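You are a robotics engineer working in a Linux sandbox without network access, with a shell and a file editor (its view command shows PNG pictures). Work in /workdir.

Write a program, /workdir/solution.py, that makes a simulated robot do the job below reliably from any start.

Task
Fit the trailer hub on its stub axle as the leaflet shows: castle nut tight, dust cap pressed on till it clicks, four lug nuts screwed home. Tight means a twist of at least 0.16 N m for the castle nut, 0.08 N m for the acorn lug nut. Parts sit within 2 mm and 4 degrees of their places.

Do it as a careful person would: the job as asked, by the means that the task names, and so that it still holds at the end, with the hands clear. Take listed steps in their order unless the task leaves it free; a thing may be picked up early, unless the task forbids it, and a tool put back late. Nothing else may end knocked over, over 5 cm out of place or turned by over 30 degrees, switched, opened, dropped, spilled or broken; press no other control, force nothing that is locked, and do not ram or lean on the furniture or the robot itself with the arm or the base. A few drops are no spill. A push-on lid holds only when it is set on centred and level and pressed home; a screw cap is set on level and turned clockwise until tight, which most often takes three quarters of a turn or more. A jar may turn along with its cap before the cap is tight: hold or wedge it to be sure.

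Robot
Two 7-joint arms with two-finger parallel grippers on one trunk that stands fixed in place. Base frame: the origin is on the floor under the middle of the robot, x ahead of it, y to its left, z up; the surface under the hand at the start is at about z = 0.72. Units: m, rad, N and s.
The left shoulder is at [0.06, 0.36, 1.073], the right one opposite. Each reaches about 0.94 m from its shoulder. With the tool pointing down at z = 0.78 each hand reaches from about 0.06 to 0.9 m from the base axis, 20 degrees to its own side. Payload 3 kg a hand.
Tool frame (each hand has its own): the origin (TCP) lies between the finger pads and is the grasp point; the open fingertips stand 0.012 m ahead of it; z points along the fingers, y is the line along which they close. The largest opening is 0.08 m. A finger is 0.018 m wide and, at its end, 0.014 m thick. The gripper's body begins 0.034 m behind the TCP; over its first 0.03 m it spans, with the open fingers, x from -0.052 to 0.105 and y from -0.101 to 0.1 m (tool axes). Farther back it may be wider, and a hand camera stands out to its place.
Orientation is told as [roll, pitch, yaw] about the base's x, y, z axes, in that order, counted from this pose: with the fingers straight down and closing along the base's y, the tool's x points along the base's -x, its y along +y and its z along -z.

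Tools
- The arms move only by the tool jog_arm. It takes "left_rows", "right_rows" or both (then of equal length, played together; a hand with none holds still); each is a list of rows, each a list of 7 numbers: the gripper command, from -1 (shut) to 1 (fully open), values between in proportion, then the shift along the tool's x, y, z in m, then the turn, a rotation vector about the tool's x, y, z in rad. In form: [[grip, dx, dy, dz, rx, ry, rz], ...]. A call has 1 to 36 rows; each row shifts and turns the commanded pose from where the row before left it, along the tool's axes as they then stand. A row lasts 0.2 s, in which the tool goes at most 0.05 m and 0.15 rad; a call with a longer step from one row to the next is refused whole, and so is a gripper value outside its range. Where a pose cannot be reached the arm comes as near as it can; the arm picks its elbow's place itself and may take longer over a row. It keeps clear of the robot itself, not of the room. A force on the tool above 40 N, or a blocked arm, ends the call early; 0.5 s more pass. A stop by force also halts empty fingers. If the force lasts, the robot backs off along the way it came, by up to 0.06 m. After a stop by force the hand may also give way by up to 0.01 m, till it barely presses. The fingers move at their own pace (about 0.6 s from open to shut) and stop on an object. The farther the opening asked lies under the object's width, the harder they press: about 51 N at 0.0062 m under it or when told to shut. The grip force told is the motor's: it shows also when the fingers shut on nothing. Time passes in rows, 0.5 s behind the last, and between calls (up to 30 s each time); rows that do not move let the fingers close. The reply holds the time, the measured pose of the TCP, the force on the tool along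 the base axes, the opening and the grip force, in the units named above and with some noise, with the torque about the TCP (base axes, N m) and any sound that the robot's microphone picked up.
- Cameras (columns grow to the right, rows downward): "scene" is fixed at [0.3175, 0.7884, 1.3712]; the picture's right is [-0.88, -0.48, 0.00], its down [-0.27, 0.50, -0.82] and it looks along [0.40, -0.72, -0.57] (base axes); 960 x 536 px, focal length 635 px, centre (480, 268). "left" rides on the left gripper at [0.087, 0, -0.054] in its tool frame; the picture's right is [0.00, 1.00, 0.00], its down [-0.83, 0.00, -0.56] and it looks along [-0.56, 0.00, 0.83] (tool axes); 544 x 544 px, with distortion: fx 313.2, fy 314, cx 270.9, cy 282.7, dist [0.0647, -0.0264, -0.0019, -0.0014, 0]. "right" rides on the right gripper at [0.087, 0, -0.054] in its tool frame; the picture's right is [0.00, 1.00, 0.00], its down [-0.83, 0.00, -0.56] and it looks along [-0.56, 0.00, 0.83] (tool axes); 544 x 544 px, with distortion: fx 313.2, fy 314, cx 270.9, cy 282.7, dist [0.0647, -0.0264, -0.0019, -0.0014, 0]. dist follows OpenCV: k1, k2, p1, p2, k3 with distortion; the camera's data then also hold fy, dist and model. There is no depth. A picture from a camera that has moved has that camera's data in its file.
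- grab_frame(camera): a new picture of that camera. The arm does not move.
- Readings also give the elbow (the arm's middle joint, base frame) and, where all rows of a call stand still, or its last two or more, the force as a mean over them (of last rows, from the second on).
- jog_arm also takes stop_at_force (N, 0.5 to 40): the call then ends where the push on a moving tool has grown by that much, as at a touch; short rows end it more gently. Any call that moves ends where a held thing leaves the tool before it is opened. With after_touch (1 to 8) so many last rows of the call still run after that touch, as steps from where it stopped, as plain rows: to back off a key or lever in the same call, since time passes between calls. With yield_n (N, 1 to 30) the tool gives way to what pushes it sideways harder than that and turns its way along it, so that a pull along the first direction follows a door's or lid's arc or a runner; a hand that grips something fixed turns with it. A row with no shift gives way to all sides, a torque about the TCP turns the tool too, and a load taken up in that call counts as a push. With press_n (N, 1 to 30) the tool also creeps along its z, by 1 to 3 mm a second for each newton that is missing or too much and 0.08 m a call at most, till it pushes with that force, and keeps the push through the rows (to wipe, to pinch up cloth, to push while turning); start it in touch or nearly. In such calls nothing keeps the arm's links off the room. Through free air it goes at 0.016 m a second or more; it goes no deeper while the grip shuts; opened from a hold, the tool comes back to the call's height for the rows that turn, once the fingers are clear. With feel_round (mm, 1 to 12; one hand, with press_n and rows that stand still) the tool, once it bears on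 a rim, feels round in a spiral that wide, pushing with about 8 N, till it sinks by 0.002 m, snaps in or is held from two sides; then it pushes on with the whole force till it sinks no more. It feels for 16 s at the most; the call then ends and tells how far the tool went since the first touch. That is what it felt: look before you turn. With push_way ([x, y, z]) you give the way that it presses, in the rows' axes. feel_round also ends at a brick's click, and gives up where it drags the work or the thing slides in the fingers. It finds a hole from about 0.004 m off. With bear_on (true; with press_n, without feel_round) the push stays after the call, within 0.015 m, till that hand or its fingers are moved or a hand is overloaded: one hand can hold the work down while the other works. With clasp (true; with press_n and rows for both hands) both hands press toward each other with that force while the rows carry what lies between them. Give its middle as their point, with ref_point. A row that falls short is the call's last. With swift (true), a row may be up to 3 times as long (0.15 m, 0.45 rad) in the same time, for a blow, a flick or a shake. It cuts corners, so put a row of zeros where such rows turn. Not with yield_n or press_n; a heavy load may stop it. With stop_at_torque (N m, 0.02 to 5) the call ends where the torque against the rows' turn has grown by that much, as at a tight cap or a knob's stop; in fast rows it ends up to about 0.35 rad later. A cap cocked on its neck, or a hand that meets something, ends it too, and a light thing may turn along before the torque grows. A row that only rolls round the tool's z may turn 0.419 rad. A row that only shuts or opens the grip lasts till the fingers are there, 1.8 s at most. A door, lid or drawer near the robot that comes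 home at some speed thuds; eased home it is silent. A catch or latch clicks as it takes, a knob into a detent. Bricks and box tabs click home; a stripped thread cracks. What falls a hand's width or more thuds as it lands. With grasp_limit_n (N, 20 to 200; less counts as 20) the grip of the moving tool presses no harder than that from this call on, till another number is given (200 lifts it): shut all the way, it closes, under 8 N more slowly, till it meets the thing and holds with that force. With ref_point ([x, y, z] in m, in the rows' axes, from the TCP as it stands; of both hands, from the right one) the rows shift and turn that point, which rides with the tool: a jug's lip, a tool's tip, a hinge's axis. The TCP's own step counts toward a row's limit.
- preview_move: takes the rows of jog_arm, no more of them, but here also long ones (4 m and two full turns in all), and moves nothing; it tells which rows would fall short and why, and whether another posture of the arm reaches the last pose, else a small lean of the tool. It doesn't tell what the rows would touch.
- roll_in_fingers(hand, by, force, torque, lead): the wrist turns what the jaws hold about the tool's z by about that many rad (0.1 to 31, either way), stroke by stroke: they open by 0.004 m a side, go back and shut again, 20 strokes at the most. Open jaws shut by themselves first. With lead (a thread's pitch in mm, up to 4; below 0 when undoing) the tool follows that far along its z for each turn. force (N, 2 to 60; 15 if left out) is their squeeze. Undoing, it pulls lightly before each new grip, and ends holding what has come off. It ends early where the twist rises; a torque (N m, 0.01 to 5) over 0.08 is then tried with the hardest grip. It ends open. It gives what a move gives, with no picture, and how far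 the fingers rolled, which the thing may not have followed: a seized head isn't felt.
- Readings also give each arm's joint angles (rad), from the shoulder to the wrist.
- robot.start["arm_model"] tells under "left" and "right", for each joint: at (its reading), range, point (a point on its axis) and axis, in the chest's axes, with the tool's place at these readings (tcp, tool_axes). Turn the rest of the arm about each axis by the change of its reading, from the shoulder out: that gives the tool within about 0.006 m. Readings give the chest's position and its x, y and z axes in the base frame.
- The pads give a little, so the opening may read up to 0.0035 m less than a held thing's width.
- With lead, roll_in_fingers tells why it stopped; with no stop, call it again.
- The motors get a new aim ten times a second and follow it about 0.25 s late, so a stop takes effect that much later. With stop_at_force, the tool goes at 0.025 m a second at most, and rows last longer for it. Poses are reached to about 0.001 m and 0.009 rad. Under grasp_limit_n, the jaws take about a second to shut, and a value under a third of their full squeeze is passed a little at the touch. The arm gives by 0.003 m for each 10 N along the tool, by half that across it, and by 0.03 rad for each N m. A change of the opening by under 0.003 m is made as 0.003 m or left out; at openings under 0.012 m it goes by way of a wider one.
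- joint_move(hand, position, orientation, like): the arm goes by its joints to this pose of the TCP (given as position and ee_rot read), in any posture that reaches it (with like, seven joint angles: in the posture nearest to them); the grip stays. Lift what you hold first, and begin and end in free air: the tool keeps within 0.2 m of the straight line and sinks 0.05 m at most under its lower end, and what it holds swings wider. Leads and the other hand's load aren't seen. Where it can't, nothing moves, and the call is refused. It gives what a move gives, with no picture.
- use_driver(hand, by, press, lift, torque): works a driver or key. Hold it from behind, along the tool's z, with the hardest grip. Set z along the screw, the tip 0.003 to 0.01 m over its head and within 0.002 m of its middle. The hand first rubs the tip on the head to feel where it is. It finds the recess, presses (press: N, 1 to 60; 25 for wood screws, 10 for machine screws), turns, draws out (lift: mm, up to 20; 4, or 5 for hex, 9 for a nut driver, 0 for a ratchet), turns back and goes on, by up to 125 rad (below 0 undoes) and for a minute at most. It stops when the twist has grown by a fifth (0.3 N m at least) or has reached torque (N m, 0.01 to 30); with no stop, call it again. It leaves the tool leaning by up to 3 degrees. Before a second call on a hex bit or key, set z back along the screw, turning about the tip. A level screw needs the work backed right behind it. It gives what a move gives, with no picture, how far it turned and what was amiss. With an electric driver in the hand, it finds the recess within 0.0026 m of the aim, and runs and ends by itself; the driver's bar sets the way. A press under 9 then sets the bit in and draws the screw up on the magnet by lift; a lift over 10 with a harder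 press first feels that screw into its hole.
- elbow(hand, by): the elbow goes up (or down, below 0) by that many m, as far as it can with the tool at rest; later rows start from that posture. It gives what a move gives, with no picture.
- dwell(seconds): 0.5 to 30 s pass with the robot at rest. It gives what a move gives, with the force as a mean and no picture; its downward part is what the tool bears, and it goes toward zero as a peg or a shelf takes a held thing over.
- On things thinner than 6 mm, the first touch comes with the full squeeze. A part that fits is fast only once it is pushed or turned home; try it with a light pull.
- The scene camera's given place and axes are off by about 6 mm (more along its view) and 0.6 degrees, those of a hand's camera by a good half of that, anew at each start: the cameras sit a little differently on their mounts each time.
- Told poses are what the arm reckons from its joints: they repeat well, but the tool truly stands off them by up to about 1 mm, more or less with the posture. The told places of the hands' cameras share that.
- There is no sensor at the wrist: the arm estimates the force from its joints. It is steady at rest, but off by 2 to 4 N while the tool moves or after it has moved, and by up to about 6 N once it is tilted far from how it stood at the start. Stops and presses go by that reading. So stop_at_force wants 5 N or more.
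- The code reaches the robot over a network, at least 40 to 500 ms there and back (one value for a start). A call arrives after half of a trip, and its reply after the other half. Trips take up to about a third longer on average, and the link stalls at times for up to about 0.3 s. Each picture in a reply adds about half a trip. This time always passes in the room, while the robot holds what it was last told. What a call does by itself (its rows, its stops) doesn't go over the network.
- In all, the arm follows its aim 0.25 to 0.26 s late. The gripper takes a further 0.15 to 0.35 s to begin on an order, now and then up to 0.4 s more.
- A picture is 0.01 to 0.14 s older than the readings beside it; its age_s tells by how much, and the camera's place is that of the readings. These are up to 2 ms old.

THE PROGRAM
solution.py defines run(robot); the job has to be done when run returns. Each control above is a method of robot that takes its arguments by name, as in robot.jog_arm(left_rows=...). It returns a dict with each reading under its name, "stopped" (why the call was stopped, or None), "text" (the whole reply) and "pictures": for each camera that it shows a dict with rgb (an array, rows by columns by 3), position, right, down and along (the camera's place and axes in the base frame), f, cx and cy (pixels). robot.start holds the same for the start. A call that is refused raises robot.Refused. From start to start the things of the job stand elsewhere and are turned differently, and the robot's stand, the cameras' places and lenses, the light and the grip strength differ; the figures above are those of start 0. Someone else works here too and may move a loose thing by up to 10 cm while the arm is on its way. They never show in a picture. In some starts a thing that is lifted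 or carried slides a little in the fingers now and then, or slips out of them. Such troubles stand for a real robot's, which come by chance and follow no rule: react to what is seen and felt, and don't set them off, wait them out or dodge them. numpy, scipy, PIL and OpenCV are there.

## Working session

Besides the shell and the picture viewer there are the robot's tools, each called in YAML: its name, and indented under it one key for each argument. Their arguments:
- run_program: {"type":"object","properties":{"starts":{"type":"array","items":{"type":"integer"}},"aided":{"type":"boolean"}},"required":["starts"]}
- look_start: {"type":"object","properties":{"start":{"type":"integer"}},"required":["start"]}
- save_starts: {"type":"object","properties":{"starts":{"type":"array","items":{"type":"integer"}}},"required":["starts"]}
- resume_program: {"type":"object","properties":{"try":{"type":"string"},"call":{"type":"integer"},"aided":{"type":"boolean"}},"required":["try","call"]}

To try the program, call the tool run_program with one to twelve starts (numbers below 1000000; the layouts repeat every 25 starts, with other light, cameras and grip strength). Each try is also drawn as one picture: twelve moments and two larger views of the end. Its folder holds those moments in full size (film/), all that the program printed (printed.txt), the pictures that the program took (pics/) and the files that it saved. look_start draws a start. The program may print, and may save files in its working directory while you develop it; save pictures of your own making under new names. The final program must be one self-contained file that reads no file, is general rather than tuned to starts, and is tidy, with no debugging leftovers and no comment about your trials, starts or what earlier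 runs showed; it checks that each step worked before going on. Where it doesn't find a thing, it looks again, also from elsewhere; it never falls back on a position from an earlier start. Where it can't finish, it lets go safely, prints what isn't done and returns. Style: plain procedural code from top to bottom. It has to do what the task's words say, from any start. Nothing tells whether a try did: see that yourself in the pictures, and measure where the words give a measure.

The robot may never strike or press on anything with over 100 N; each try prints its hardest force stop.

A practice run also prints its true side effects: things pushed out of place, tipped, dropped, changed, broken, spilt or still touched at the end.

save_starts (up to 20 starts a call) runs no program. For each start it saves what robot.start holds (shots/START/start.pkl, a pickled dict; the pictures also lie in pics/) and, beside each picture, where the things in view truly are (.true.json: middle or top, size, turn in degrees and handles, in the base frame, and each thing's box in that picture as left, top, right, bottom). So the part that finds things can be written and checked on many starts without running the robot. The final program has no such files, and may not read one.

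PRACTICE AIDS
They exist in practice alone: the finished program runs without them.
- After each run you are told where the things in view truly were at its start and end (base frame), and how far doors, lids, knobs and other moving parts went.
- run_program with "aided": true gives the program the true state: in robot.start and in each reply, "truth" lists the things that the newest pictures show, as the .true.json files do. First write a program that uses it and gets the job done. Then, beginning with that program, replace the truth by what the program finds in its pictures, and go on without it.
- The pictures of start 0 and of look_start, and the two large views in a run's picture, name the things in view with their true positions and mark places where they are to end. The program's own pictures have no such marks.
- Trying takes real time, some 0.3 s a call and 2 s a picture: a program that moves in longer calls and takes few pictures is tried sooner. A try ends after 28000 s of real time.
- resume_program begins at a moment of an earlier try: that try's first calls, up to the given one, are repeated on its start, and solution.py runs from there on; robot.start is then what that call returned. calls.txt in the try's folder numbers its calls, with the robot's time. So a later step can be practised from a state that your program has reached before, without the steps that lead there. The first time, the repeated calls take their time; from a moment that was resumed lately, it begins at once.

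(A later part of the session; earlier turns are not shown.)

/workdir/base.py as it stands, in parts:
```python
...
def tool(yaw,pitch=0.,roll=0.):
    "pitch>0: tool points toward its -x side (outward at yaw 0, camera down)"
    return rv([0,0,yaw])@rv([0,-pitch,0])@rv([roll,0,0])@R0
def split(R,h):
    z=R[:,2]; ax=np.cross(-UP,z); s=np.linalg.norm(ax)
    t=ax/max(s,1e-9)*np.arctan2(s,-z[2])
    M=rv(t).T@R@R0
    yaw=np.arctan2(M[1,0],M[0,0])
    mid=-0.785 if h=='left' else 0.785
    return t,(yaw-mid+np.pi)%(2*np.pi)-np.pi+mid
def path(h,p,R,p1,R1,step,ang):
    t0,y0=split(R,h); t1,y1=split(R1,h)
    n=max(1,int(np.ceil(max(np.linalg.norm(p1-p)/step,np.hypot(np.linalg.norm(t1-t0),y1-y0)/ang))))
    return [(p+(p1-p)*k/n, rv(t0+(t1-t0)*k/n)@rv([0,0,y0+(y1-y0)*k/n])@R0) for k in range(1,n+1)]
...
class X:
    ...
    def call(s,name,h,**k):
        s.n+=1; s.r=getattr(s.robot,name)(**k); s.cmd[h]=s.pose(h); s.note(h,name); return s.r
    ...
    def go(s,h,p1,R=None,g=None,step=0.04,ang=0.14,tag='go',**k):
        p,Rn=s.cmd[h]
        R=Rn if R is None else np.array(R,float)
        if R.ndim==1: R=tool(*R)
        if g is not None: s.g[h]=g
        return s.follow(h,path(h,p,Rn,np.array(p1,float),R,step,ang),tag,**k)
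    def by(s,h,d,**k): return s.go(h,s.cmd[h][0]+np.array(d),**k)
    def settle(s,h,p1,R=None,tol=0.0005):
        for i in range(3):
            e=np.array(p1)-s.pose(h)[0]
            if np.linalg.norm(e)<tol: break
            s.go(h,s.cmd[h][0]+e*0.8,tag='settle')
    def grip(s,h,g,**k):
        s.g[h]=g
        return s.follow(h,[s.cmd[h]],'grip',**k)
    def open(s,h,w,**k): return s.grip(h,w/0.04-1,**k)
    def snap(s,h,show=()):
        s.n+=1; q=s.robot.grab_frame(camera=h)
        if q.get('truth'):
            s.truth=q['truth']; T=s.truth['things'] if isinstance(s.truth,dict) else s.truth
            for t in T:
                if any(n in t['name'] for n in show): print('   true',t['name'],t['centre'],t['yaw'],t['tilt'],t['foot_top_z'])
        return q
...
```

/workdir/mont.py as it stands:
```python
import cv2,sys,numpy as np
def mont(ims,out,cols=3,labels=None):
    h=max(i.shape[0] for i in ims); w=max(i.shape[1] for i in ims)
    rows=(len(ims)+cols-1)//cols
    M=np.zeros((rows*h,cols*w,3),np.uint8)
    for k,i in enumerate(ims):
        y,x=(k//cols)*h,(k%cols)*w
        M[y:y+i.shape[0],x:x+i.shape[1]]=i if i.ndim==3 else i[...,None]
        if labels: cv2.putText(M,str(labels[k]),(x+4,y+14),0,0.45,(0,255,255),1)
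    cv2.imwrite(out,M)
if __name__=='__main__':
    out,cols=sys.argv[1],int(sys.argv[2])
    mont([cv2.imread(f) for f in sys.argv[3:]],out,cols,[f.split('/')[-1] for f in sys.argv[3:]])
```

View /workdir/v/a.png

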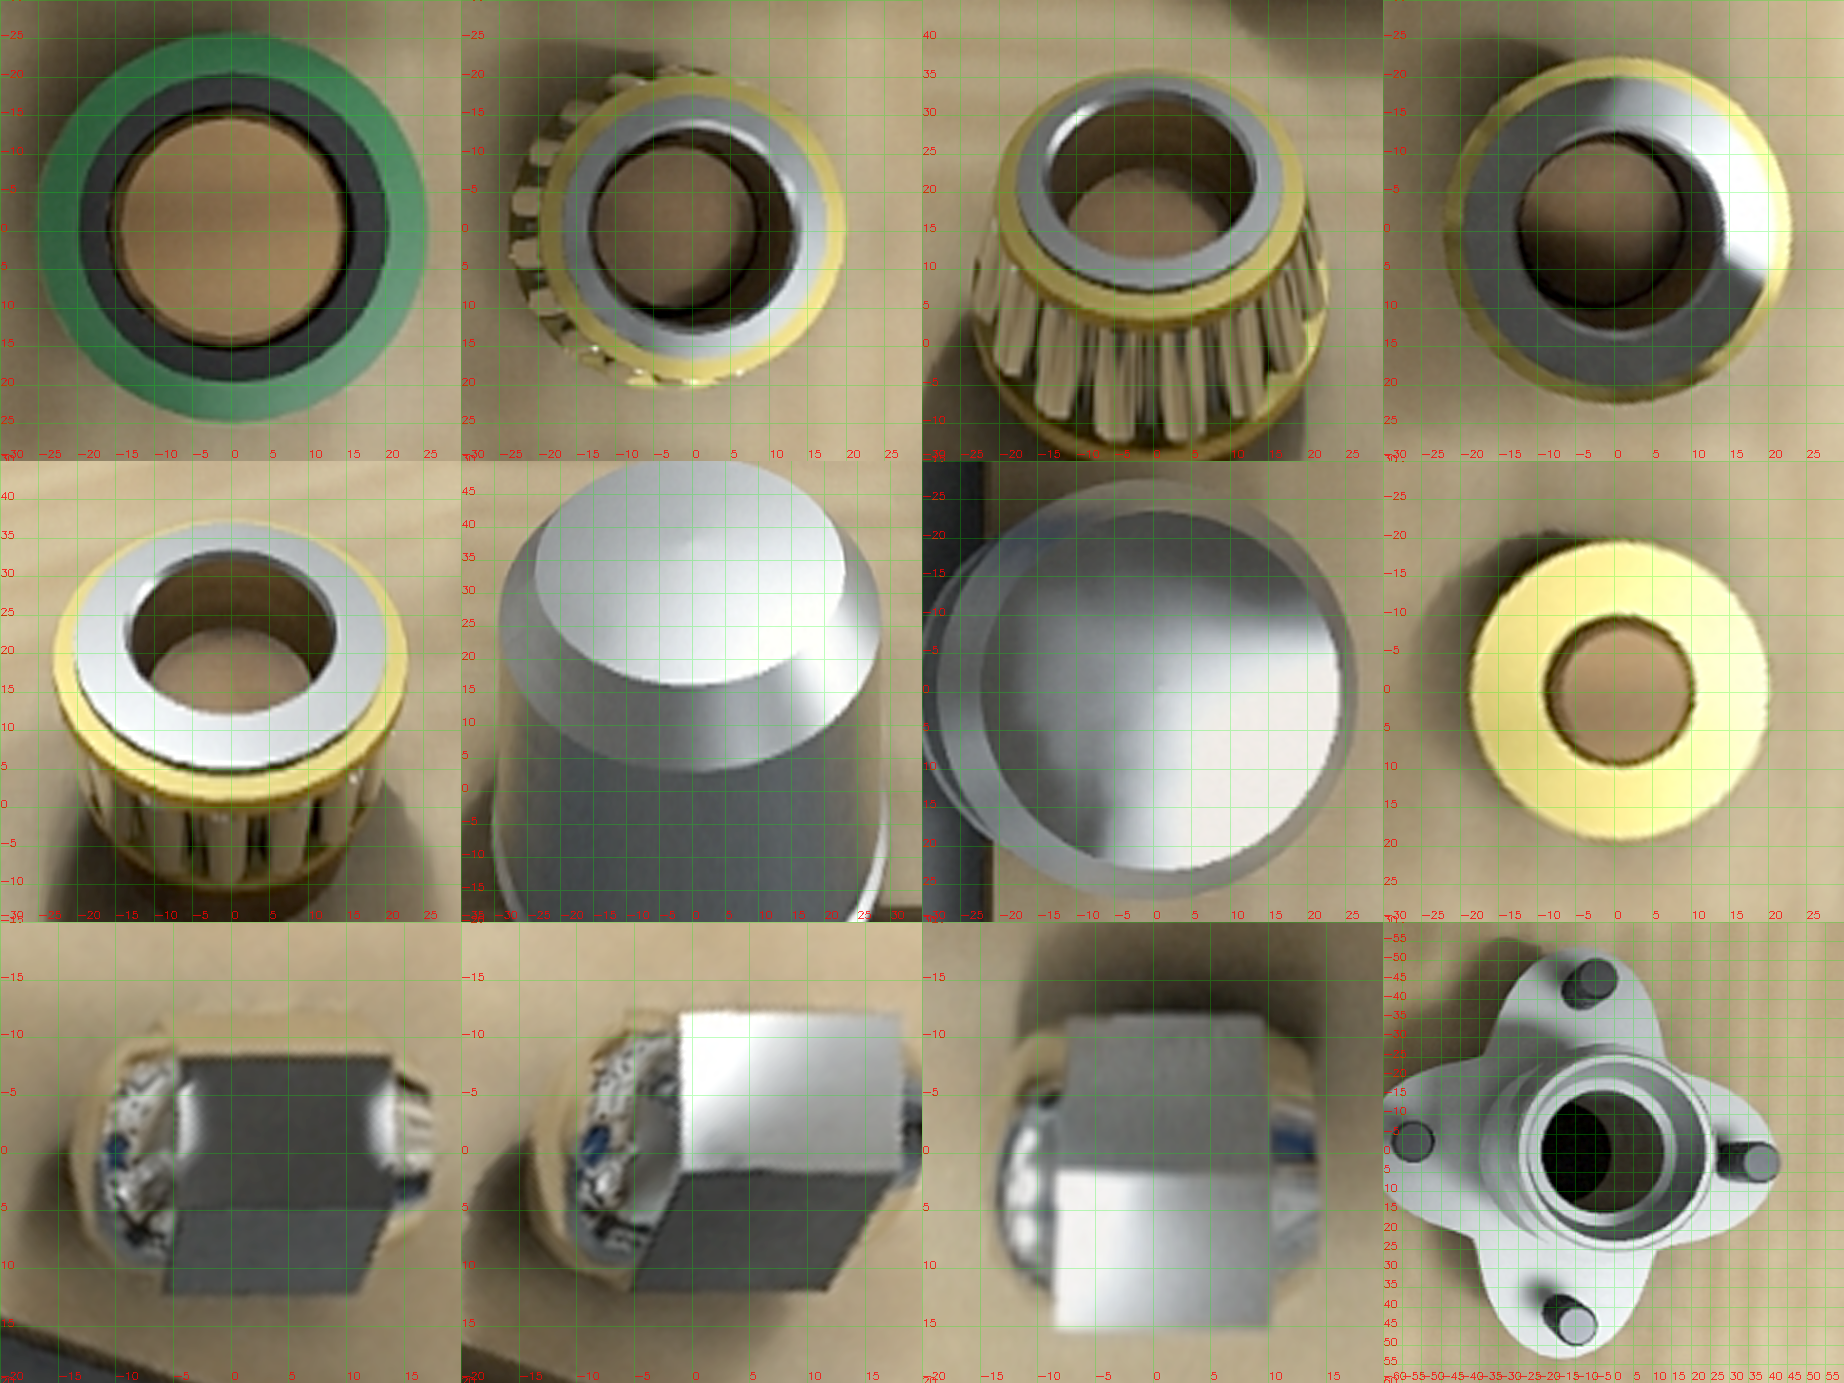

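```bash
cd /workdir; cat > solution.py <<'E'
import sys
sys.path.insert(0,'/workdir')
from base import *
def run(robot):
    x=X(robot); h='left'
    o=np.array([0.0008,0.0006,0.0006])
    A=np.array([0.765,0.17,0])+o
    x.go('right',[0.45,-0.45,1.05],[0,0,0])
    def pick(p,w,yaw=0,f=20):
        p=np.array(p)+o
        x.go(h,[p[0],p[1],0.92],[yaw,0,0],g=w/0.04-1); x.go(h,p+[0,0,0.02]); x.go(h,p,step=0.01); x.settle(h,p)
        x.grip(h,-1,grasp_limit_n=f); x.by(h,[0,0,0.02],step=0.005); x.snap(h); x.go(h,[p[0],p[1],0.94])
    def put(z0,z1,w,name,yaw=0):
        x.go(h,A+[0,0,0.94],[yaw,0,0]); x.go(h,A+[0,0,z0]); x.settle(h,A+[0,0,z0]); x.snap(h,show=[name])
        x.go(h,A+[0,0,z1],step=0.005,stop_at_force=7,tag='down'); x.snap(h,show=[name])
        x.open(h,w); x.snap(h,show=[name]); x.go(h,A+[0,0,0.92]); x.go(h,A+[-0.07,0,0.90],[0,0.5,0]); x.snap(h,show=[name]); x.go(h,A+[-0.07,0,0.93],[0,0,0])
    pick([0.66,0.335,0.7455],0.07); put(0.875,0.827,0.06,'seal')
    pick([0.66,0.415,0.7475],0.065); put(0.875,0.827,0.055,'bearing')
    pick([0.787,0.359,0.797],0.08,yaw=np.radians(-3),f=50); put(0.93,0.827,0.08,'alloy')
    pick([0.66,0.005,0.757],0.065); put(0.885,0.83,0.055,'bearing')
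    pick([0.66,-0.075,0.7495],0.055); put(0.885,0.83,0.05,'washer')
    x.snap('scene',show=['seal','bearing','alloy','washer'])
E
```

```text
(no output)
```

run_program:
  starts: [30]
  aided: true

```text
start 30: the program ran to its end; ended at 119 s after 112 calls; force stops 0; side effects: none; picture: runs/006_start30/film.png
truly, at the start (base frame, m): grease seal middle [0.66, 0.335, 0.743], turned -90.0 degrees; taper bearing middle [0.66, 0.415, 0.747], turned -90.0 degrees; taper bearing middle [0.66, 0.005, 0.747], turned -90.0 degrees; alloy trailer hub middle [0.787, 0.359, 0.77], turned -48.0 degrees; spindle washer middle [0.66, -0.075, 0.741], turned -90.0 degrees; castle nut middle [0.895, -0.093, 0.739], turned 89.0 degrees; dust cap middle [0.601, 0.107, 0.75], turned 30.0 degrees; acorn lug nut middle [0.715, -0.116, 0.742], turned 1.0 degrees; acorn lug nut middle [0.685, -0.171, 0.742], turned 146.0 degrees; acorn lug nut middle [0.87, 0.014, 0.742], turned -131.0 degrees; acorn lug nut middle [0.604, -0.12, 0.742], turned -161.0 degrees; stub axle middle [0.765, 0.17, 0.795], turned -90.0 degrees; trailer hub board middle [0.755, 0.17, 0.734], turned -90.0 degrees
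truly, at the end (base frame, m): taper bearing middle [0.766, 0.17, 0.835], turned -90.0 degrees; alloy trailer hub middle [0.765, 0.17, 0.801], turned -46.0 degrees; spindle washer middle [0.765, 0.17, 0.844], turned -90.0 degrees; castle nut middle [0.895, -0.093, 0.739], turned 89.0 degrees; dust cap middle [0.601, 0.107, 0.75], turned 30.0 degrees; acorn lug nut middle [0.715, -0.116, 0.742], turned 1.0 degrees; acorn lug nut middle [0.685, -0.171, 0.742], turned 146.0 degrees; acorn lug nut middle [0.87, 0.014, 0.742], turned -131.0 degrees; acorn lug nut middle [0.604, -0.121, 0.742], turned -161.0 degrees; stub axle middle [0.765, 0.17, 0.795], turned -90.0 degrees; trailer hub board middle [0.755, 0.17, 0.734], turned -90.0 degrees; trailer hub leaflet middle [1.08, 0.144, 0.853], turned -85.0 degrees
, -1.2, -1.1] T [0.0, 0.12, -0.05] w 0.0554 0.1  96.5 
91 go l [0.66, -0.0741, 0.9209] [0.0, -0.002, 0.0] F [0.2, 1.0, -0.5] T [-0.1, 0.16, 0.06] w 0.0554 0.0  98.5 
92 go l [0.6602, -0.075, 0.7703] [-0.004, -0.001, 0.0] F [0.7, -0.9, 0.2] T [0.03, 0.26, -0.06] w 0.0554 0.1  99.9 
93 go l [0.6603, -0.0751, 0.7505] [-0.004, -0.001, -0.002] F [0.1, -0.5, 1.2] T [-0.02, 0.19, -0.01] w 0.0554 0.0  101.1 
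94 settle l [0.6611, -0.0744, 0.7501] [-0.004, -0.001, 0.0] F [-0.2, -0.6, 0.6] T [-0.04, 0.15, 0.0] w 0.0554 0.1  101.9 
95 grip l [0.6611, -0.0744, 0.75] [-0.004, -0.001, 0.0] F [-0.2, -0.6, 0.7] T [-0.04, 0.15, 0.0] w 0.0371 18.3  103.6 
96 go l [0.6607, -0.0744, 0.7702] [-0.004, -0.001, 0.0] F [0.2, -1.0, -0.9] T [0.07, 0.27, -0.02] w 0.0371 18.2  105.2 
98 go l [0.66, -0.0739, 0.9396] [-0.002, 0.0, 0.0] F [-0.1, -0.8, -1.6] T [0.03, 0.09, -0.13] w 0.0371 18.0  106.9 
99 go l [0.7649, 0.1702, 0.9398] [-0.004, 0.0, -0.002] F [1.0, 0.1, -2.2] T [-0.07, 0.25, 0.03] w 0.0371 18.6  108.9 
100 go l [0.7652, 0.1709, 0.8854] [-0.004, -0.001, 0.0] F [0.5, -0.1, 0.1] T [-0.07, 0.21, -0.07] w 0.0371 18.5  109.9 
101 settle l [0.7652, 0.1709, 0.8853] [-0.002, -0.001, 0.0] F [0.3, -0.1, -0.1] T [-0.07, 0.18, -0.08] w 0.0371 18.3  110.7 
102 settle l [0.7656, 0.1704, 0.8859] [-0.002, -0.001, 0.0] F [0.9, -0.3, 0.2] T [-0.01, 0.2, -0.06] w 0.0371 18.1  111.5 
   true spindle washer [0.765, 0.17, 0.877] -90.0 0 [0.876, 0.879]
104 down l [0.7656, 0.1706, 0.8552] [-0.002, -0.001, 0.0] F [1.0, -0.1, 1.6] T [0.03, 0.32, -0.04] w 0.0371 18.3 stopped in row 8 (left hand): the force on the tool changed by as much 113.9 
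   true spindle washer [0.765, 0.17, 0.847] -90.0 0 [0.845, 0.848]
106 grip l [0.7656, 0.1706, 0.8551] [-0.002, -0.001, 0.0] F [0.8, -0.2, 1.3] T [0.01, 0.3, -0.06] w 0.05 0.0  115.0 
   true spindle washer [0.765, 0.17, 0.844] -90.0 1 [0.842, 0.846]
108 go l [0.7651, 0.1702, 0.9206] [-0.002, -0.001, 0.0] F [0.6, 0.1, -1.0] T [-0.12, 0.23, -0.07] w 0.05 0.0  116.1 
109 go l [0.6951, 0.1706, 0.9005] [0.0, -0.501, 0.004] F [1.3, 0.0, 0.2] T [-0.05, 0.41, -0.11] w 0.05 0.1  117.6 
   true spindle washer [0.765, 0.17, 0.844] -90.0 1 [0.842, 0.846]
111 go l [0.6948, 0.1705, 0.9307] [-0.002, -0.002, -0.002] F [0.3, 1.2, -0.4] T [-0.21, 0.31, -0.04] w 0.05 0.1  119.2 
   true taper bearing [0.766, 0.17, 0.835] -90.0 179 [0.828, 0.843]
   true alloy trailer hub [0.765, 0.17, 0.801] -46.0 1 [0.762, 0.841]
   true spindle washer [0.765, 0.17, 0.844] -90.0 1 [0.842, 0.846]
```

```bash
cd /workdir; D=$(ls -d runs/* | tail -1); echo $D; cat $D/printed.txt | grep -v " go l.*[0-9] $" | cut -c1-260
```

```text
runs/006_start30
1 go r [0.4492, -0.4502, 1.0497] [0.003, -0.002, 0.002] F [1.6, 1.5, 0.4] T [0.02, 0.34, -0.1] w 0.08 0.1  1.8 
5 settle l [0.6611, 0.335, 0.7466] [0.0, 0.0, 0.002] F [0.2, -0.4, 0.8] T [0.0, 0.22, -0.01] w 0.07 0.1  7.1 
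6 settle l [0.6607, 0.336, 0.7456] [0.0, 0.0, 0.002] F [0.3, -0.9, 1.0] T [-0.01, 0.24, 0.04] w 0.07 0.0  7.8 
7 settle l [0.661, 0.335, 0.7466] [0.0, 0.0, 0.002] F [0.0, -0.5, 0.5] T [0.04, 0.23, -0.03] w 0.07 0.0  8.6 
8 grip l [0.661, 0.3352, 0.7466] [0.0, 0.0, 0.002] F [0.0, -0.7, 0.4] T [0.04, 0.27, -0.03] w 0.0491 19.5  10.4 
14 settle l [0.7657, 0.1708, 0.8752] [0.002, -0.002, 0.002] F [1.3, -0.3, 0.0] T [0.05, 0.24, -0.07] w 0.0268 17.1  17.0 
   true grease seal [0.765, 0.17, 0.864] -89.0 0 [0.861, 0.868]
16 down l [0.766, 0.1706, 0.8687] [0.0, -0.004, 0.0] F [1.5, 0.0, -1.6] T [-0.11, 0.38, -0.03] w 0.0315 0.0 stopped in row 3 (left hand): the force on the tool changed by as much 18.4 
   true grease seal [0.768, 0.17, 0.838] -79.0 23 [0.822, 0.855]
18 grip l [0.7663, 0.1704, 0.869] [0.0, -0.004, 0.0] F [1.9, -0.1, -1.2] T [-0.06, 0.47, -0.04] w 0.0602 0.0  19.5 
   true grease seal [0.766, 0.17, 0.831] -84.0 36 [0.808, 0.854]
   true grease seal [0.766, 0.17, 0.831] -85.0 36 [0.807, 0.854]
27 settle l [0.6606, 0.4156, 0.7481] [0.0, 0.002, -0.003] F [0.3, 0.3, -0.3] T [-0.1, 0.23, -0.01] w 0.0652 0.0  29.0 
28 grip l [0.6607, 0.4156, 0.748] [0.0, 0.002, -0.003] F [0.2, 0.3, -0.3] T [-0.1, 0.22, 0.0] w 0.0445 20.4  30.8 
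34 settle l [0.7656, 0.1714, 0.8755] [0.0, 0.002, -0.003] F [1.0, -0.6, 0.1] T [-0.08, 0.35, -0.09] w 0.0445 20.6  38.0 
35 settle l [0.7662, 0.1703, 0.8769] [0.0, 0.002, -0.003] F [0.6, -0.1, -0.7] T [-0.13, 0.3, -0.03] w 0.0445 20.9  38.8 
36 settle l [0.766, 0.1704, 0.8753] [0.0, 0.002, -0.003] F [0.5, 0.0, 0.3] T [-0.09, 0.25, -0.08] w 0.0445 20.6  39.5 
   true taper bearing [0.765, 0.17, 0.874] -90.0 0 [0.867, 0.881]
   true taper bearing [0.66, 0.005, 0.747] -90.0 180 [0.74, 0.754]
38 down l [0.7662, 0.1707, 0.8395] [0.0, 0.002, -0.003] F [-0.3, 0.1, 0.6] T [-0.11, 0.13, -0.05] w 0.0445 21.0 stopped in row 9 (left hand): the force on the tool changed by as much 42.2 
   true taper bearing [0.766, 0.17, 0.839] -90.0 12 [0.827, 0.85]
   true taper bearing [0.66, 0.005, 0.747] -90.0 180 [0.74, 0.754]
40 grip l [0.7662, 0.1707, 0.8394] [0.0, 0.002, -0.003] F [-0.4, -0.1, 0.5] T [-0.12, 0.14, -0.06] w 0.0555 0.1  43.3 
   true taper bearing [0.766, 0.17, 0.838] -90.0 12 [0.827, 0.85]
   true taper bearing [0.66, 0.005, 0.747] -90.0 180 [0.74, 0.754]
   true taper bearing [0.766, 0.17, 0.838] -90.0 12 [0.827, 0.85]
   true taper bearing [0.66, 0.005, 0.747] -90.0 180 [0.74, 0.754]
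49 settle l [0.7875, 0.3601, 0.7972] [0.0, 0.002, -0.045] F [-0.2, -0.9, 0.1] T [0.16, 0.1, 0.05] w 0.08 0.1  52.4 
50 settle l [0.7879, 0.3587, 0.7975] [0.0, 0.0, -0.045] F [-0.6, -0.5, 0.2] T [0.14, 0.06, 0.06] w 0.08 0.1  53.2 
51 settle l [0.7874, 0.3597, 0.7974] [0.0, 0.0, -0.045] F [-0.2, -0.7, 0.3] T [0.08, 0.14, 0.02] w 0.08 0.1  54.0 
52 grip l [0.7888, 0.3596, 0.7977] [0.002, 0.0, -0.052] F [0.7, -0.2, 0.3] T [-0.04, -0.03, 0.01] w 0.056 40.5  55.6 
58 settle l [0.7657, 0.1712, 0.93] [-0.002, 0.002, -0.002] F [-0.1, -0.5, -7.0] T [-0.05, 0.1, -0.01] w 0.056 41.0  62.0 
59 settle l [0.7658, 0.1711, 0.9307] [-0.002, 0.002, -0.002] F [-0.1, -0.6, -7.3] T [0.01, 0.09, -0.02] w 0.056 41.5  62.8 
60 settle l [0.7656, 0.1699, 0.9305] [-0.002, 0.002, -0.002] F [-0.1, -0.1, -7.2] T [-0.04, 0.17, 0.0] w 0.056 41.4  63.6 
   true alloy trailer hub [0.764, 0.169, 0.903] -45.0 0 [0.865, 0.941]
62 down l [0.7665, 0.171, 0.8352] [0.0, -0.003, -0.002] F [3.6, 1.3, -5.1] T [-0.02, 0.03, -0.01] w 0.056 41.2 stopped in row 21 (left hand): the force on the tool changed by as muc 68.7 
   true alloy trailer hub [0.765, 0.17, 0.807] -45.0 0 [0.769, 0.846]
64 grip l [0.7653, 0.1703, 0.8358] [0.0, -0.003, -0.002] F [-0.1, 0.0, 0.3] T [-0.01, 0.08, 0.07] w 0.08 0.0  70.0 
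   true alloy trailer hub [0.764, 0.171, 0.806] -45.0 1 [0.767, 0.846]
   true alloy trailer hub [0.764, 0.171, 0.806] -45.0 1 [0.767, 0.846]
73 settle l [0.6607, 0.0059, 0.758] [0.002, 0.005, 0.004] F [0.5, -1.3, 1.1] T [0.05, 0.19, 0.01] w 0.065 0.1  79.3 
74 settle l [0.6606, 0.0058, 0.758] [0.002, 0.005, 0.004] F [0.4, -1.2, 1.1] T [0.04, 0.17, 0.02] w 0.065 0.1  80.0 
75 grip l [0.661, 0.005, 0.7577] [0.002, 0.005, 0.004] F [0.0, -1.0, 0.8] T [0.05, 0.17, -0.03] w 0.0444 18.4  82.0 
81 settle l [0.7659, 0.1704, 0.8853] [0.002, 0.005, 0.004] F [0.0, -1.2, -0.7] T [0.05, 0.09, 0.05] w 0.0444 18.3  88.7 
   true taper bearing [0.765, 0.17, 0.78] -90.0 6 [0.77, 0.79]
   true taper bearing [0.765, 0.17, 0.875] -90.0 180 [0.868, 0.882]
83 down l [0.7661, 0.1697, 0.8566] [0.002, 0.005, 0.004] F [-0.4, -0.1, 0.6] T [-0.09, 0.18, -0.11] w 0.0444 17.9 stopped in row 8 (left hand): the force on the tool changed by as much 91.0 
   true taper bearing [0.765, 0.17, 0.78] -90.0 6 [0.769, 0.79]
   true taper bearing [0.765, 0.169, 0.846] -90.0 180 [0.839, 0.853]
85 grip l [0.7661, 0.1697, 0.8565] [0.002, 0.005, 0.004] F [-0.5, -0.2, 0.1] T [-0.08, 0.19, -0.11] w 0.0554 0.0  92.4 
   true taper bearing [0.764, 0.17, 0.776] -91.0 0 [0.769, 0.783]
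   true taper bearing [0.766, 0.17, 0.835] -90.0 179 [0.828, 0.843]
   true taper bearing [0.764, 0.17, 0.776] -91.0 0 [0.769, 0.783]
   true taper bearing [0.766, 0.17, 0.835] -90.0 179 [0.828, 0.843]
94 settle l [0.6611, -0.0744, 0.7501] [-0.004, -0.001, 0.0] F [-0.2, -0.6, 0.6] T [-0.04, 0.15, 0.0] w 0.0554 0.1  101.9 
95 grip l [0.6611, -0.0744, 0.75] [-0.004, -0.001, 0.0] F [-0.2, -0.6, 0.7] T [-0.04, 0.15, 0.0] w 0.0371 18.3  103.6 
101 settle l [0.7652, 0.1709, 0.8853] [-0.002, -0.001, 0.0] F [0.3, -0.1, -0.1] T [-0.07, 0.18, -0.08] w 0.0371 18.3  110.7 
102 settle l [0.7656, 0.1704, 0.8859] [-0.002, -0.001, 0.0] F [0.9, -0.3, 0.2] T [-0.01, 0.2, -0.06] w 0.0371 18.1  111.5 
   true spindle washer [0.765, 0.17, 0.877] -90.0 0 [0.876, 0.879]
104 down l [0.7656, 0.1706, 0.8552] [-0.002, -0.001, 0.0] F [1.0, -0.1, 1.6] T [0.03, 0.32, -0.04] w 0.0371 18.3 stopped in row 8 (left hand): the force on the tool changed by as much 113.9 
   true spindle washer [0.765, 0.17, 0.847] -90.0 0 [0.845, 0.848]
106 grip l [0.7656, 0.1706, 0.8551] [-0.002, -0.001, 0.0] F [0.8, -0.2, 1.3] T [0.01, 0.3, -0.06] w 0.05 0.0  115.0 
   true spindle washer [0.765, 0.17, 0.844] -90.0 1 [0.842, 0.846]
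   true spindle washer [0.765, 0.17, 0.844] -90.0 1 [0.842, 0.846]
   true taper bearing [0.766, 0.17, 0.835] -90.0 179 [0.828, 0.843]
   true alloy trailer hub [0.765, 0.17, 0.801] -46.0 1 [0.762, 0.841]
   true spindle washer [0.765, 0.17, 0.844] -90.0 1 [0.842, 0.846]
```

```bash
cd /workdir; cat > sheet.py <<'E'
import sys,glob,cv2
from mont import mont
# sheet.py RUN COLS SIZE [slice or numbers] [crop x0,y0,x1,y1]
run=sys.argv[1]
if run=='last': run=sorted(glob.glob('runs/*'))[-1]
elif '/' not in run: run=glob.glob('runs/%03d_*'%int(run))[0]
fs=[f for f in sorted(glob.glob(run+'/pics/*.png'),key=lambda f:int(f.split('/')[-1].split('_')[0])) if '/000_' not in f]
if len(sys.argv)>4:
    a=sys.argv[4]
    if ':' in a: fs=eval('fs['+a+']')
    else: fs=[f for f in fs if int(f.split('/')[-1].split('_')[0]) in list(map(int,a.split(',')))]
sz=int(sys.argv[3]); ims=[]
for f in fs:
    i=cv2.imread(f)
    if len(sys.argv)>5: x0,y0,x1,y1=map(int,sys.argv[5].split(',')); i=i[y0:y1,x0:x1]
    ims.append(cv2.resize(i,(sz,int(sz*i.shape[0]/i.shape[1])),interpolation=cv2.INTER_AREA if sz<i.shape[1] else cv2.INTER_CUBIC))
mont(ims,'v/a.png',int(sys.argv[2]),[f.split('/')[-1][:-4] for f in fs]); print(len(fs))
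E
python3 sheet.py 6 5 340 0:25 72,144,472,544
```

```text
25
```

View /workdir/v/a.png

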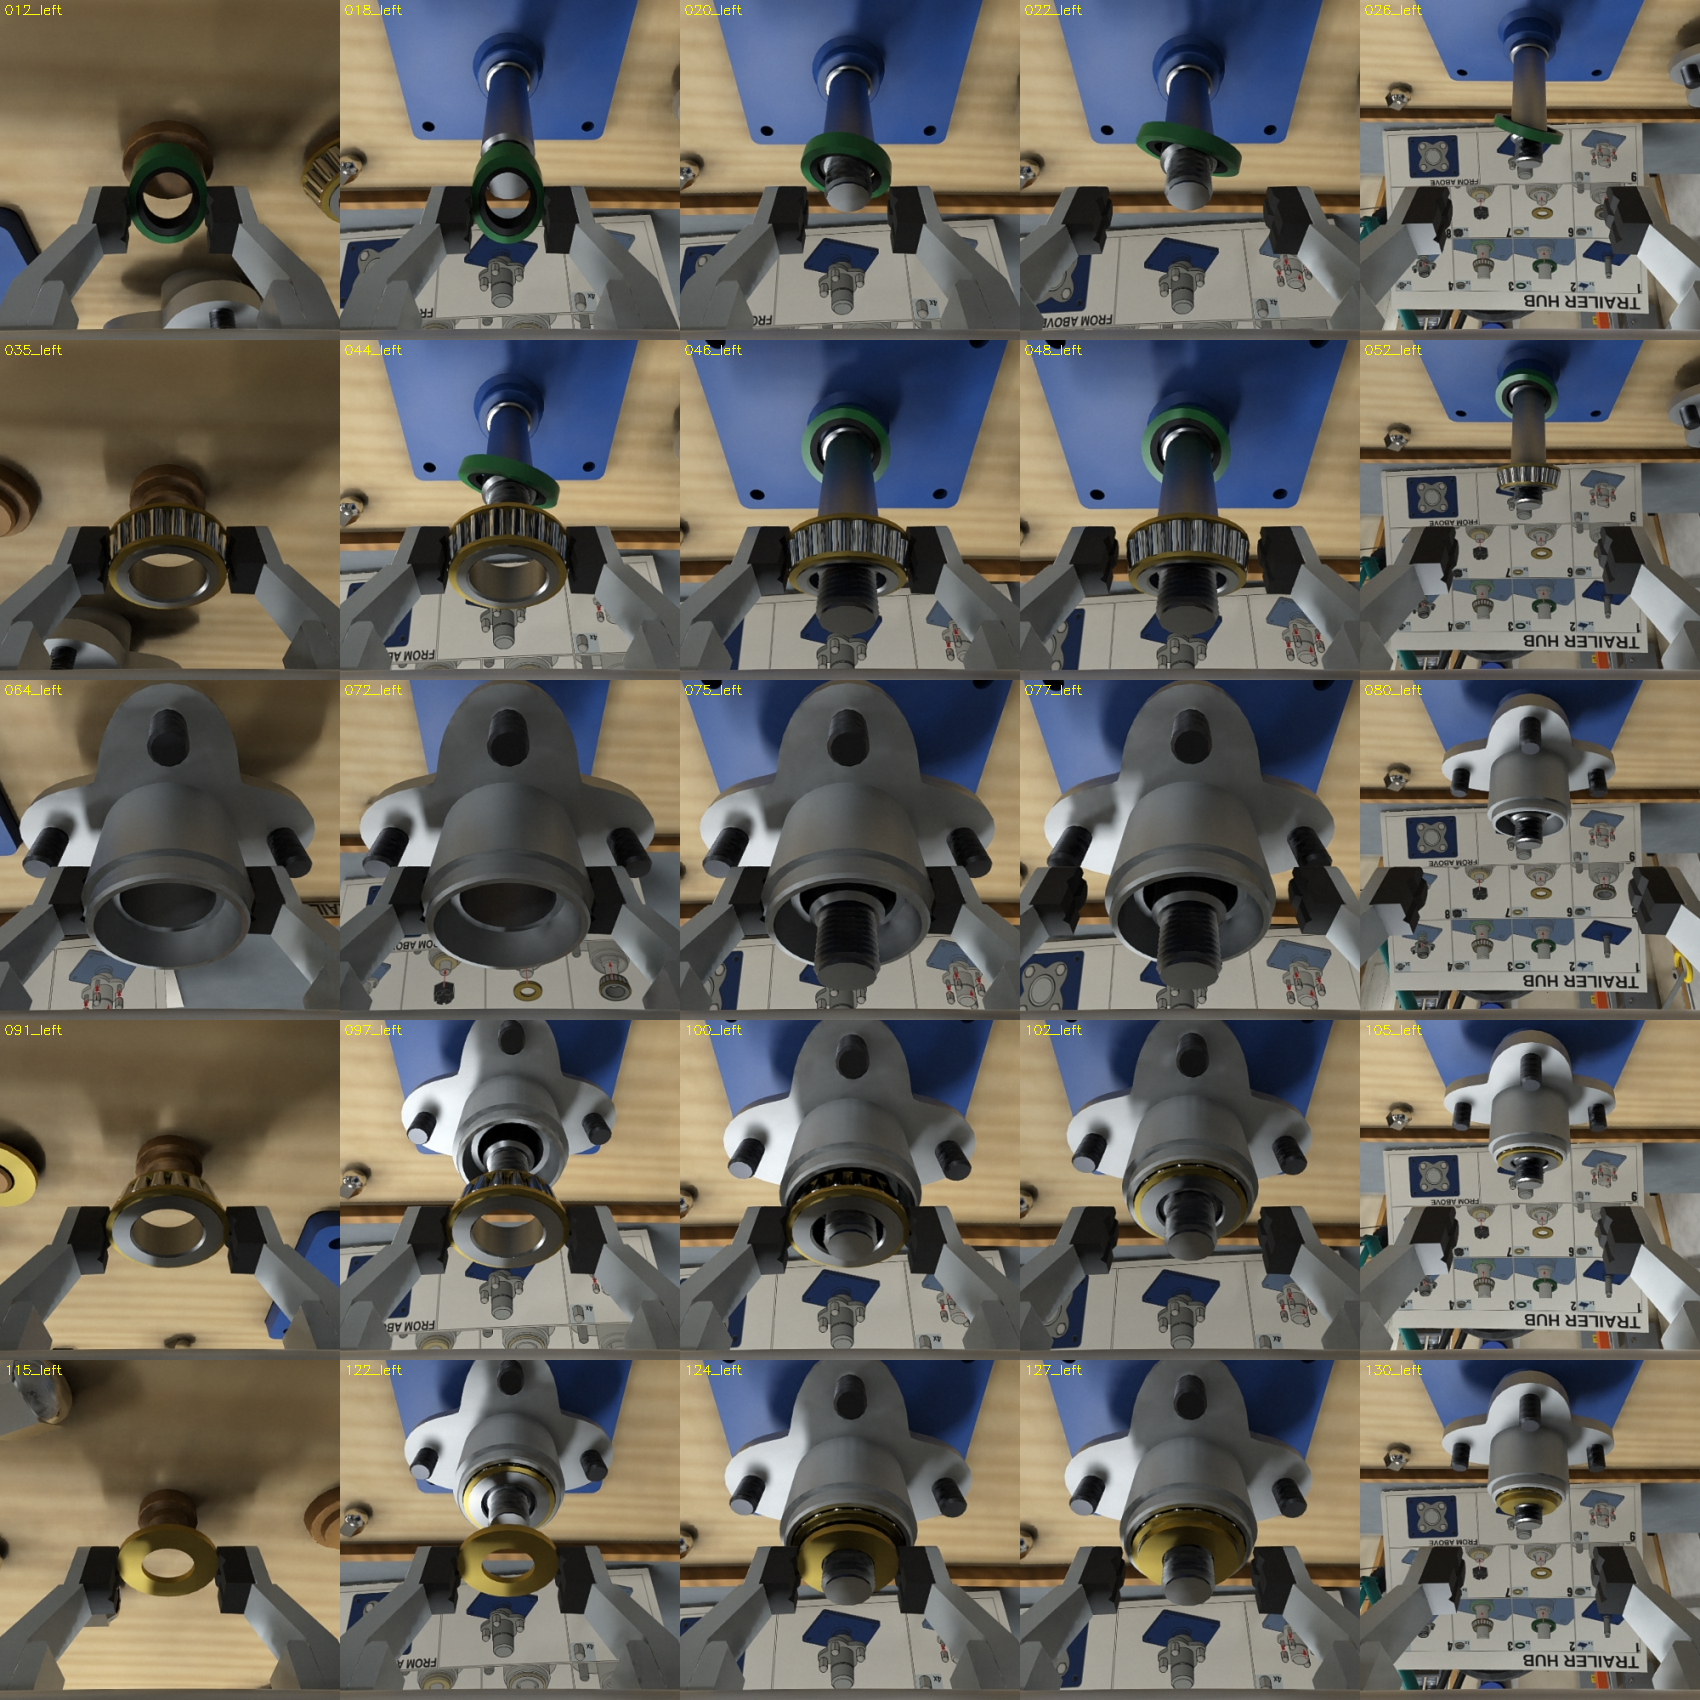

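```bash
cd /workdir; tail -3 runs/006_start30/calls.txt; cat > solution.py <<'E'
import sys
sys.path.insert(0,'/workdir')
from base import *
def run(robot):
    x=X(robot); h='right'
    o=np.array([0.0008,0.0006,0.0006])
    A=np.array([0.765,0.17,0])+o
    x.go('left',[0.6,0.4,0.98],[0,0,0])
    a=np.radians(17.7); R=tool(np.pi+a,-0.70); d=np.array([np.cos(a),np.sin(a),0])
    x.go(h,[0.75,-0.15,0.9],R,g=0.1); print(x.r['right_joint angles'])
    p=np.array([0.895,-0.093,0.749])-0.005*d
    x.go(h,p+[0,0,0.04]-0.01*d); x.snap(h); x.go(h,p,step=0.01); x.settle(h,p); print(x.r['right_joint angles']); x.snap(h,show=['castle'])
    x.grip(h,-1,grasp_limit_n=40); x.by(h,[-0.005,0,0.03],step=0.01); x.snap(h,show=['castle'])
    q=np.array([0.72,-0.03,0.80]); x.go(h,q); x.go(h,[0.72,-0.03,0.745],step=0.005,stop_at_force=6); x.open(h,0.045); x.snap(h,show=['castle'])
    c=[t for t in x.truth['things'] if 'castle' in t['name']][0] if isinstance(x.truth,dict) else [t for t in x.truth if 'castle' in t['name']][0]
    x.go(h,[0.72,-0.03,0.85]); x.go(h,[0.45,-0.45,1.05],[0,0,0])
    h='left'; p=np.array([c['centre'][0],c['centre'][1],0.7465])+o
    yaw=np.radians((c['yaw']+50)%60-50)
    x.go(h,[p[0],p[1],0.92],[yaw,0,0],g=0.2); x.go(h,p+[0,0,0.02]); x.go(h,p,step=0.01); x.settle(h,p); x.snap(h)
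    x.grip(h,-1,grasp_limit_n=40); x.by(h,[0,0,0.02],step=0.005); x.snap(h,show=['castle']); x.go(h,[p[0],p[1],0.90])
    x.go(h,A+[0,0,0.90],[0,0,0]); x.go(h,A+[0,0,0.877]); x.settle(h,A+[0,0,0.877]); x.snap(h,show=['castle'])
    x.go(h,A+[0,0,0.85],step=0.002,stop_at_force=6,tag='down'); x.snap(h,show=['castle'])
    for i in range(4):
        x.call('roll_in_fingers',h,hand=h,by=6.28,force=20,torque=0.3,lead=2.0); x.snap(h,show=['castle','alloy','washer'])
E
```

```text
110 117.7 s grab_frame
111 119.2 s jog_arm
112 119.2 s grab_frame
```

resume_program:
  try: "006_start30"
  call: 111
  aided: true

```text
start 30: the program ran to its end; ended at 276 s after 44 calls; force stops 1, the hardest at 40 N; side effects: none; picture: runs/007_start30/film.png
truly, at the start (base frame, m): grease seal middle [0.66, 0.335, 0.743], turned -90.0 degrees; taper bearing middle [0.66, 0.415, 0.747], turned -90.0 degrees; taper bearing middle [0.66, 0.005, 0.747], turned -90.0 degrees; alloy trailer hub middle [0.787, 0.359, 0.77], turned -48.0 degrees; spindle washer middle [0.66, -0.075, 0.741], turned -90.0 degrees; castle nut middle [0.895, -0.093, 0.739], turned 89.0 degrees; dust cap middle [0.601, 0.107, 0.75], turned 30.0 degrees; acorn lug nut middle [0.715, -0.116, 0.742], turned 1.0 degrees; acorn lug nut middle [0.685, -0.171, 0.742], turned 146.0 degrees; acorn lug nut middle [0.87, 0.014, 0.742], turned -131.0 degrees; acorn lug nut middle [0.604, -0.12, 0.742], turned -161.0 degrees; stub axle middle [0.765, 0.17, 0.795], turned -90.0 degrees; trailer hub board middle [0.755, 0.17, 0.734], turned -90.0 degrees
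truly, at the end (base frame, m): taper bearing middle [0.766, 0.17, 0.835], turned -90.0 degrees; alloy trailer hub middle [0.765, 0.17, 0.801], turned -46.0 degrees; spindle washer middle [0.765, 0.17, 0.844], turned -90.0 degrees; castle nut middle [0.765, 0.17, 0.854], turned 121.0 degrees; dust cap middle [0.601, 0.107, 0.75], turned 30.0 degrees; acorn lug nut middle [0.715, -0.116, 0.742], turned 1.0 degrees; acorn lug nut middle [0.685, -0.171, 0.742], turned 146.0 degrees; acorn lug nut middle [0.871, 0.014, 0.742], turned -131.0 degrees; acorn lug nut middle [0.604, -0.121, 0.742], turned -161.0 degrees; stub axle middle [0.765, 0.17, 0.795], turned -90.0 degrees; trailer hub board middle [0.755, 0.17, 0.734], turned -90.0 degrees; trailer hub leaflet middle [1.08, 0.144, 0.853], turned -85.0 degrees
 1, the hardest at 40 N']
31 go l [0.7676, 0.1719, 0.8783] [0.002, -0.001, 0.004] F [0.5, -0.3, -0.3] T [-0.02, 0.24, 0.06] w 0.0293 41.1  165.2 ['stops so far: 1, the hardest at 40 N']
32 settle l [0.7656, 0.1703, 0.877] [0.002, 0.0, 0.002] F [0.9, -0.6, -1.1] T [0.08, 0.33, 0.01] w 0.0293 41.2  165.9 ['stops so far: 1, the hardest at 40 N']
33 settle l [0.7659, 0.1705, 0.8773] [0.002, 0.0, 0.004] F [0.9, -0.6, -1.1] T [0.1, 0.33, -0.03] w 0.0293 41.1  166.7 ['stops so far: 1, the hardest at 40 N']
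   true castle nut [0.766, 0.17, 0.869] 120.0 0 [0.862, 0.877]
35 down l [0.7666, 0.1708, 0.8729] [0.002, 0.0, 0.002] F [0.6, -0.1, 0.3] T [-0.06, 0.24, -0.03] w 0.0293 40.5 stopped in row 5 (left hand): the force on the tool changed by as much 168.5 ['stops so far: 1, the hardest at 40 N']
   true castle nut [0.767, 0.17, 0.865] 120.0 0 [0.857, 0.872]
37 roll_in_fingers l [0.7656, 0.1702, 0.8723] [-0.007, 0.005, -3.134] F [0.3, 0.6, 0.1] T [-0.12, 0.12, -0.08] w 0.0463 0.1  188.3 ['stops so far: 1, the hardest at 40 N', 'fingers rolled: 6.283', 'strokes: 3']
   true alloy trailer hub [0.765, 0.17, 0.801] -46.0 1 [0.762, 0.841]
   true spindle washer [0.765, 0.17, 0.844] -90.0 1 [0.842, 0.846]
   true castle nut [0.765, 0.17, 0.859] 121.0 0 [0.851, 0.866]
39 roll_in_fingers l [0.7651, 0.1705, 0.8709] [-0.005, 0.007, -3.134] F [0.4, -0.4, -0.7] T [0.04, 0.17, -0.01] w 0.0453 0.0  217.4 ['stops so far: 1, the hardest at 40 N', 'fingers rolled: 6.283', 'strokes: 3']
   true alloy trailer hub [0.765, 0.17, 0.801] -46.0 1 [0.762, 0.841]
   true spindle washer [0.765, 0.17, 0.844] -90.0 1 [0.842, 0.846]
   true castle nut [0.765, 0.17, 0.857] 121.0 0 [0.85, 0.865]
41 roll_in_fingers l [0.7657, 0.1705, 0.8697] [-0.011, 0.01, -3.133] F [0.7, -0.9, 0.4] T [0.12, 0.14, 0.01] w 0.0453 0.1  247.0 ['stops so far: 1, the hardest at 40 N', 'fingers rolled: 6.283', 'strokes: 3']
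   true alloy trailer hub [0.765, 0.17, 0.801] -46.0 1 [0.762, 0.841]
   true spindle washer [0.765, 0.17, 0.844] -90.0 1 [0.842, 0.846]
   true castle nut [0.765, 0.17, 0.856] 121.0 0 [0.848, 0.863]
43 roll_in_fingers l [0.7657, 0.1706, 0.8684] [-0.012, 0.022, -3.13] F [1.2, -0.1, 0.2] T [0.03, 0.28, -0.1] w 0.0453 0.1  276.1 ['stops so far: 1, the hardest at 40 N', 'fingers rolled: 6.283', 'strokes: 3']
   true alloy trailer hub [0.765, 0.17, 0.801] -46.0 1 [0.762, 0.841]
   true spindle washer [0.765, 0.17, 0.844] -90.0 1 [0.842, 0.846]
   true castle nut [0.765, 0.17, 0.854] 121.0 0 [0.847, 0.862]
```

```bash
cd /workdir; D=$(ls -d runs/* | tail -1); echo $D; cat $D/printed.txt | head -22| cut -c1-260
```

```text
runs/007_start30
1 go l [0.6009, 0.3984, 0.9804] [0.003, -0.002, 0.005] F [0.6, 0.2, -0.9] T [-0.11, 0.07, -0.07] w 0.05 0.0  121.9 
2 go r [0.7497, -0.1503, 0.8996] [0.0, 0.7, -2.832] F [-1.8, -0.2, 0.5] T [0.1, -0.07, -0.1] w 0.044 0.0  127.7 
[0.271, 0.609, 0.01, 1.977, -0.091, -0.147, -3.079]
3 go r [0.8808, -0.0974, 0.7886] [0.002, 0.698, -2.833] F [-2.4, 1.3, -2.0] T [0.02, -0.19, -0.23] w 0.044 0.1  129.4 
5 go r [0.8897, -0.0952, 0.7526] [0.009, 0.703, -2.838] F [-9.9, 0.4, 9.0] T [-0.28, 0.02, -0.44] w 0.044 0.1  131.1 
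6 settle r [0.89, -0.095, 0.7523] [0.016, 0.705, -2.84] F [-17.9, -1.5, 12.6] T [-0.49, -0.06, -0.69] w 0.0439 0.1  131.9 
7 settle r [0.8902, -0.0949, 0.7521] [0.021, 0.709, -2.842] F [-22.7, -1.8, 16.5] T [-0.59, 0.01, -0.9] w 0.0438 0.1  132.7 
8 settle r [0.8901, -0.0945, 0.752] [0.024, 0.712, -2.843] F [-25.5, -2.4, 19.3] T [-0.67, -0.05, -1.01] w 0.0438 0.0  133.4 
[0.328, 1.428, -0.045, 0.846, -0.049, 0.157, -3.046]
   true castle nut [0.895, -0.093, 0.739] 89.0 0 [0.732, 0.747]
10 grip r [0.8919, -0.0979, 0.7528] [0.023, 0.716, -2.85] F [-4.1, 3.6, 4.3] T [0.11, 0.02, 0.05] w 0.0387 0.0 stopped in row 1 (right hand): the force on the tool passed its limit  134.6 ['stops so far: 1, the hardest at 40 N']
11 go r [0.8875, -0.1002, 0.7814] [0.026, 0.707, -2.846] F [-1.0, 0.6, -1.3] T [0.02, 0.0, -0.18] w 0.0291 40.5  136.0 ['stops so far: 1, the hardest at 40 N']
   true castle nut [0.893, -0.099, 0.768] 78.0 0 [0.761, 0.776]
13 go r [0.7204, -0.0333, 0.7987] [0.026, 0.707, -2.846] F [-1.9, 1.6, -1.2] T [-0.01, -0.22, -0.18] w 0.0291 41.4  137.9 ['stops so far: 1, the hardest at 40 N']
14 go r [0.7212, -0.0331, 0.7525] [0.026, 0.709, -2.847] F [-1.4, 0.3, 0.8] T [0.07, 0.03, -0.01] w 0.0291 40.9 stopped in row 12 (right hand): the force on the tool changed by as mu 140.8 ['stops so far: 1, the hardest at 40 N']
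15 grip r [0.7211, -0.0331, 0.7525] [0.026, 0.709, -2.847] F [-1.3, 0.9, 0.5] T [0.06, 0.04, -0.01] w 0.0452 0.0  142.0 ['stops so far: 1, the hardest at 40 N']
   true castle nut [0.726, -0.031, 0.739] 78.0 0 [0.732, 0.747]
17 go r [0.719, -0.0302, 0.8494] [0.028, 0.707, -2.845] F [-0.7, 1.1, -1.2] T [0.08, -0.01, -0.2] w 0.0452 0.0  143.3 ['stops so far: 1, the hardest at 40 N']
18 go r [0.4497, -0.4502, 1.0491] [-0.002, -0.002, 0.002] F [1.4, 0.9, 0.2] T [0.03, 0.32, -0.06] w 0.0452 0.0  148.9 ['stops so far: 1, the hardest at 40 N']
19 go l [0.7301, -0.0305, 0.9202] [0.004, 0.003, -0.724] F [0.4, 0.6, -0.6] T [-0.1, 0.17, -0.03] w 0.0471 0.1  151.9 ['stops so far: 1, the hardest at 40 N']
20 go l [0.7302, -0.0314, 0.7663] [0.002, 0.003, -0.724] F [0.1, 0.7, 0.3] T [-0.09, 0.28, -0.01] w 0.0471 0.0  153.4 ['stops so far: 1, the hardest at 40 N']
21 go l [0.7298, -0.0298, 0.7466] [0.004, 0.002, -0.723] F [0.9, 0.8, 0.3] T [-0.09, 0.18, -0.03] w 0.0471 0.2  155.4 ['stops so far: 1, the hardest at 40 N']
```

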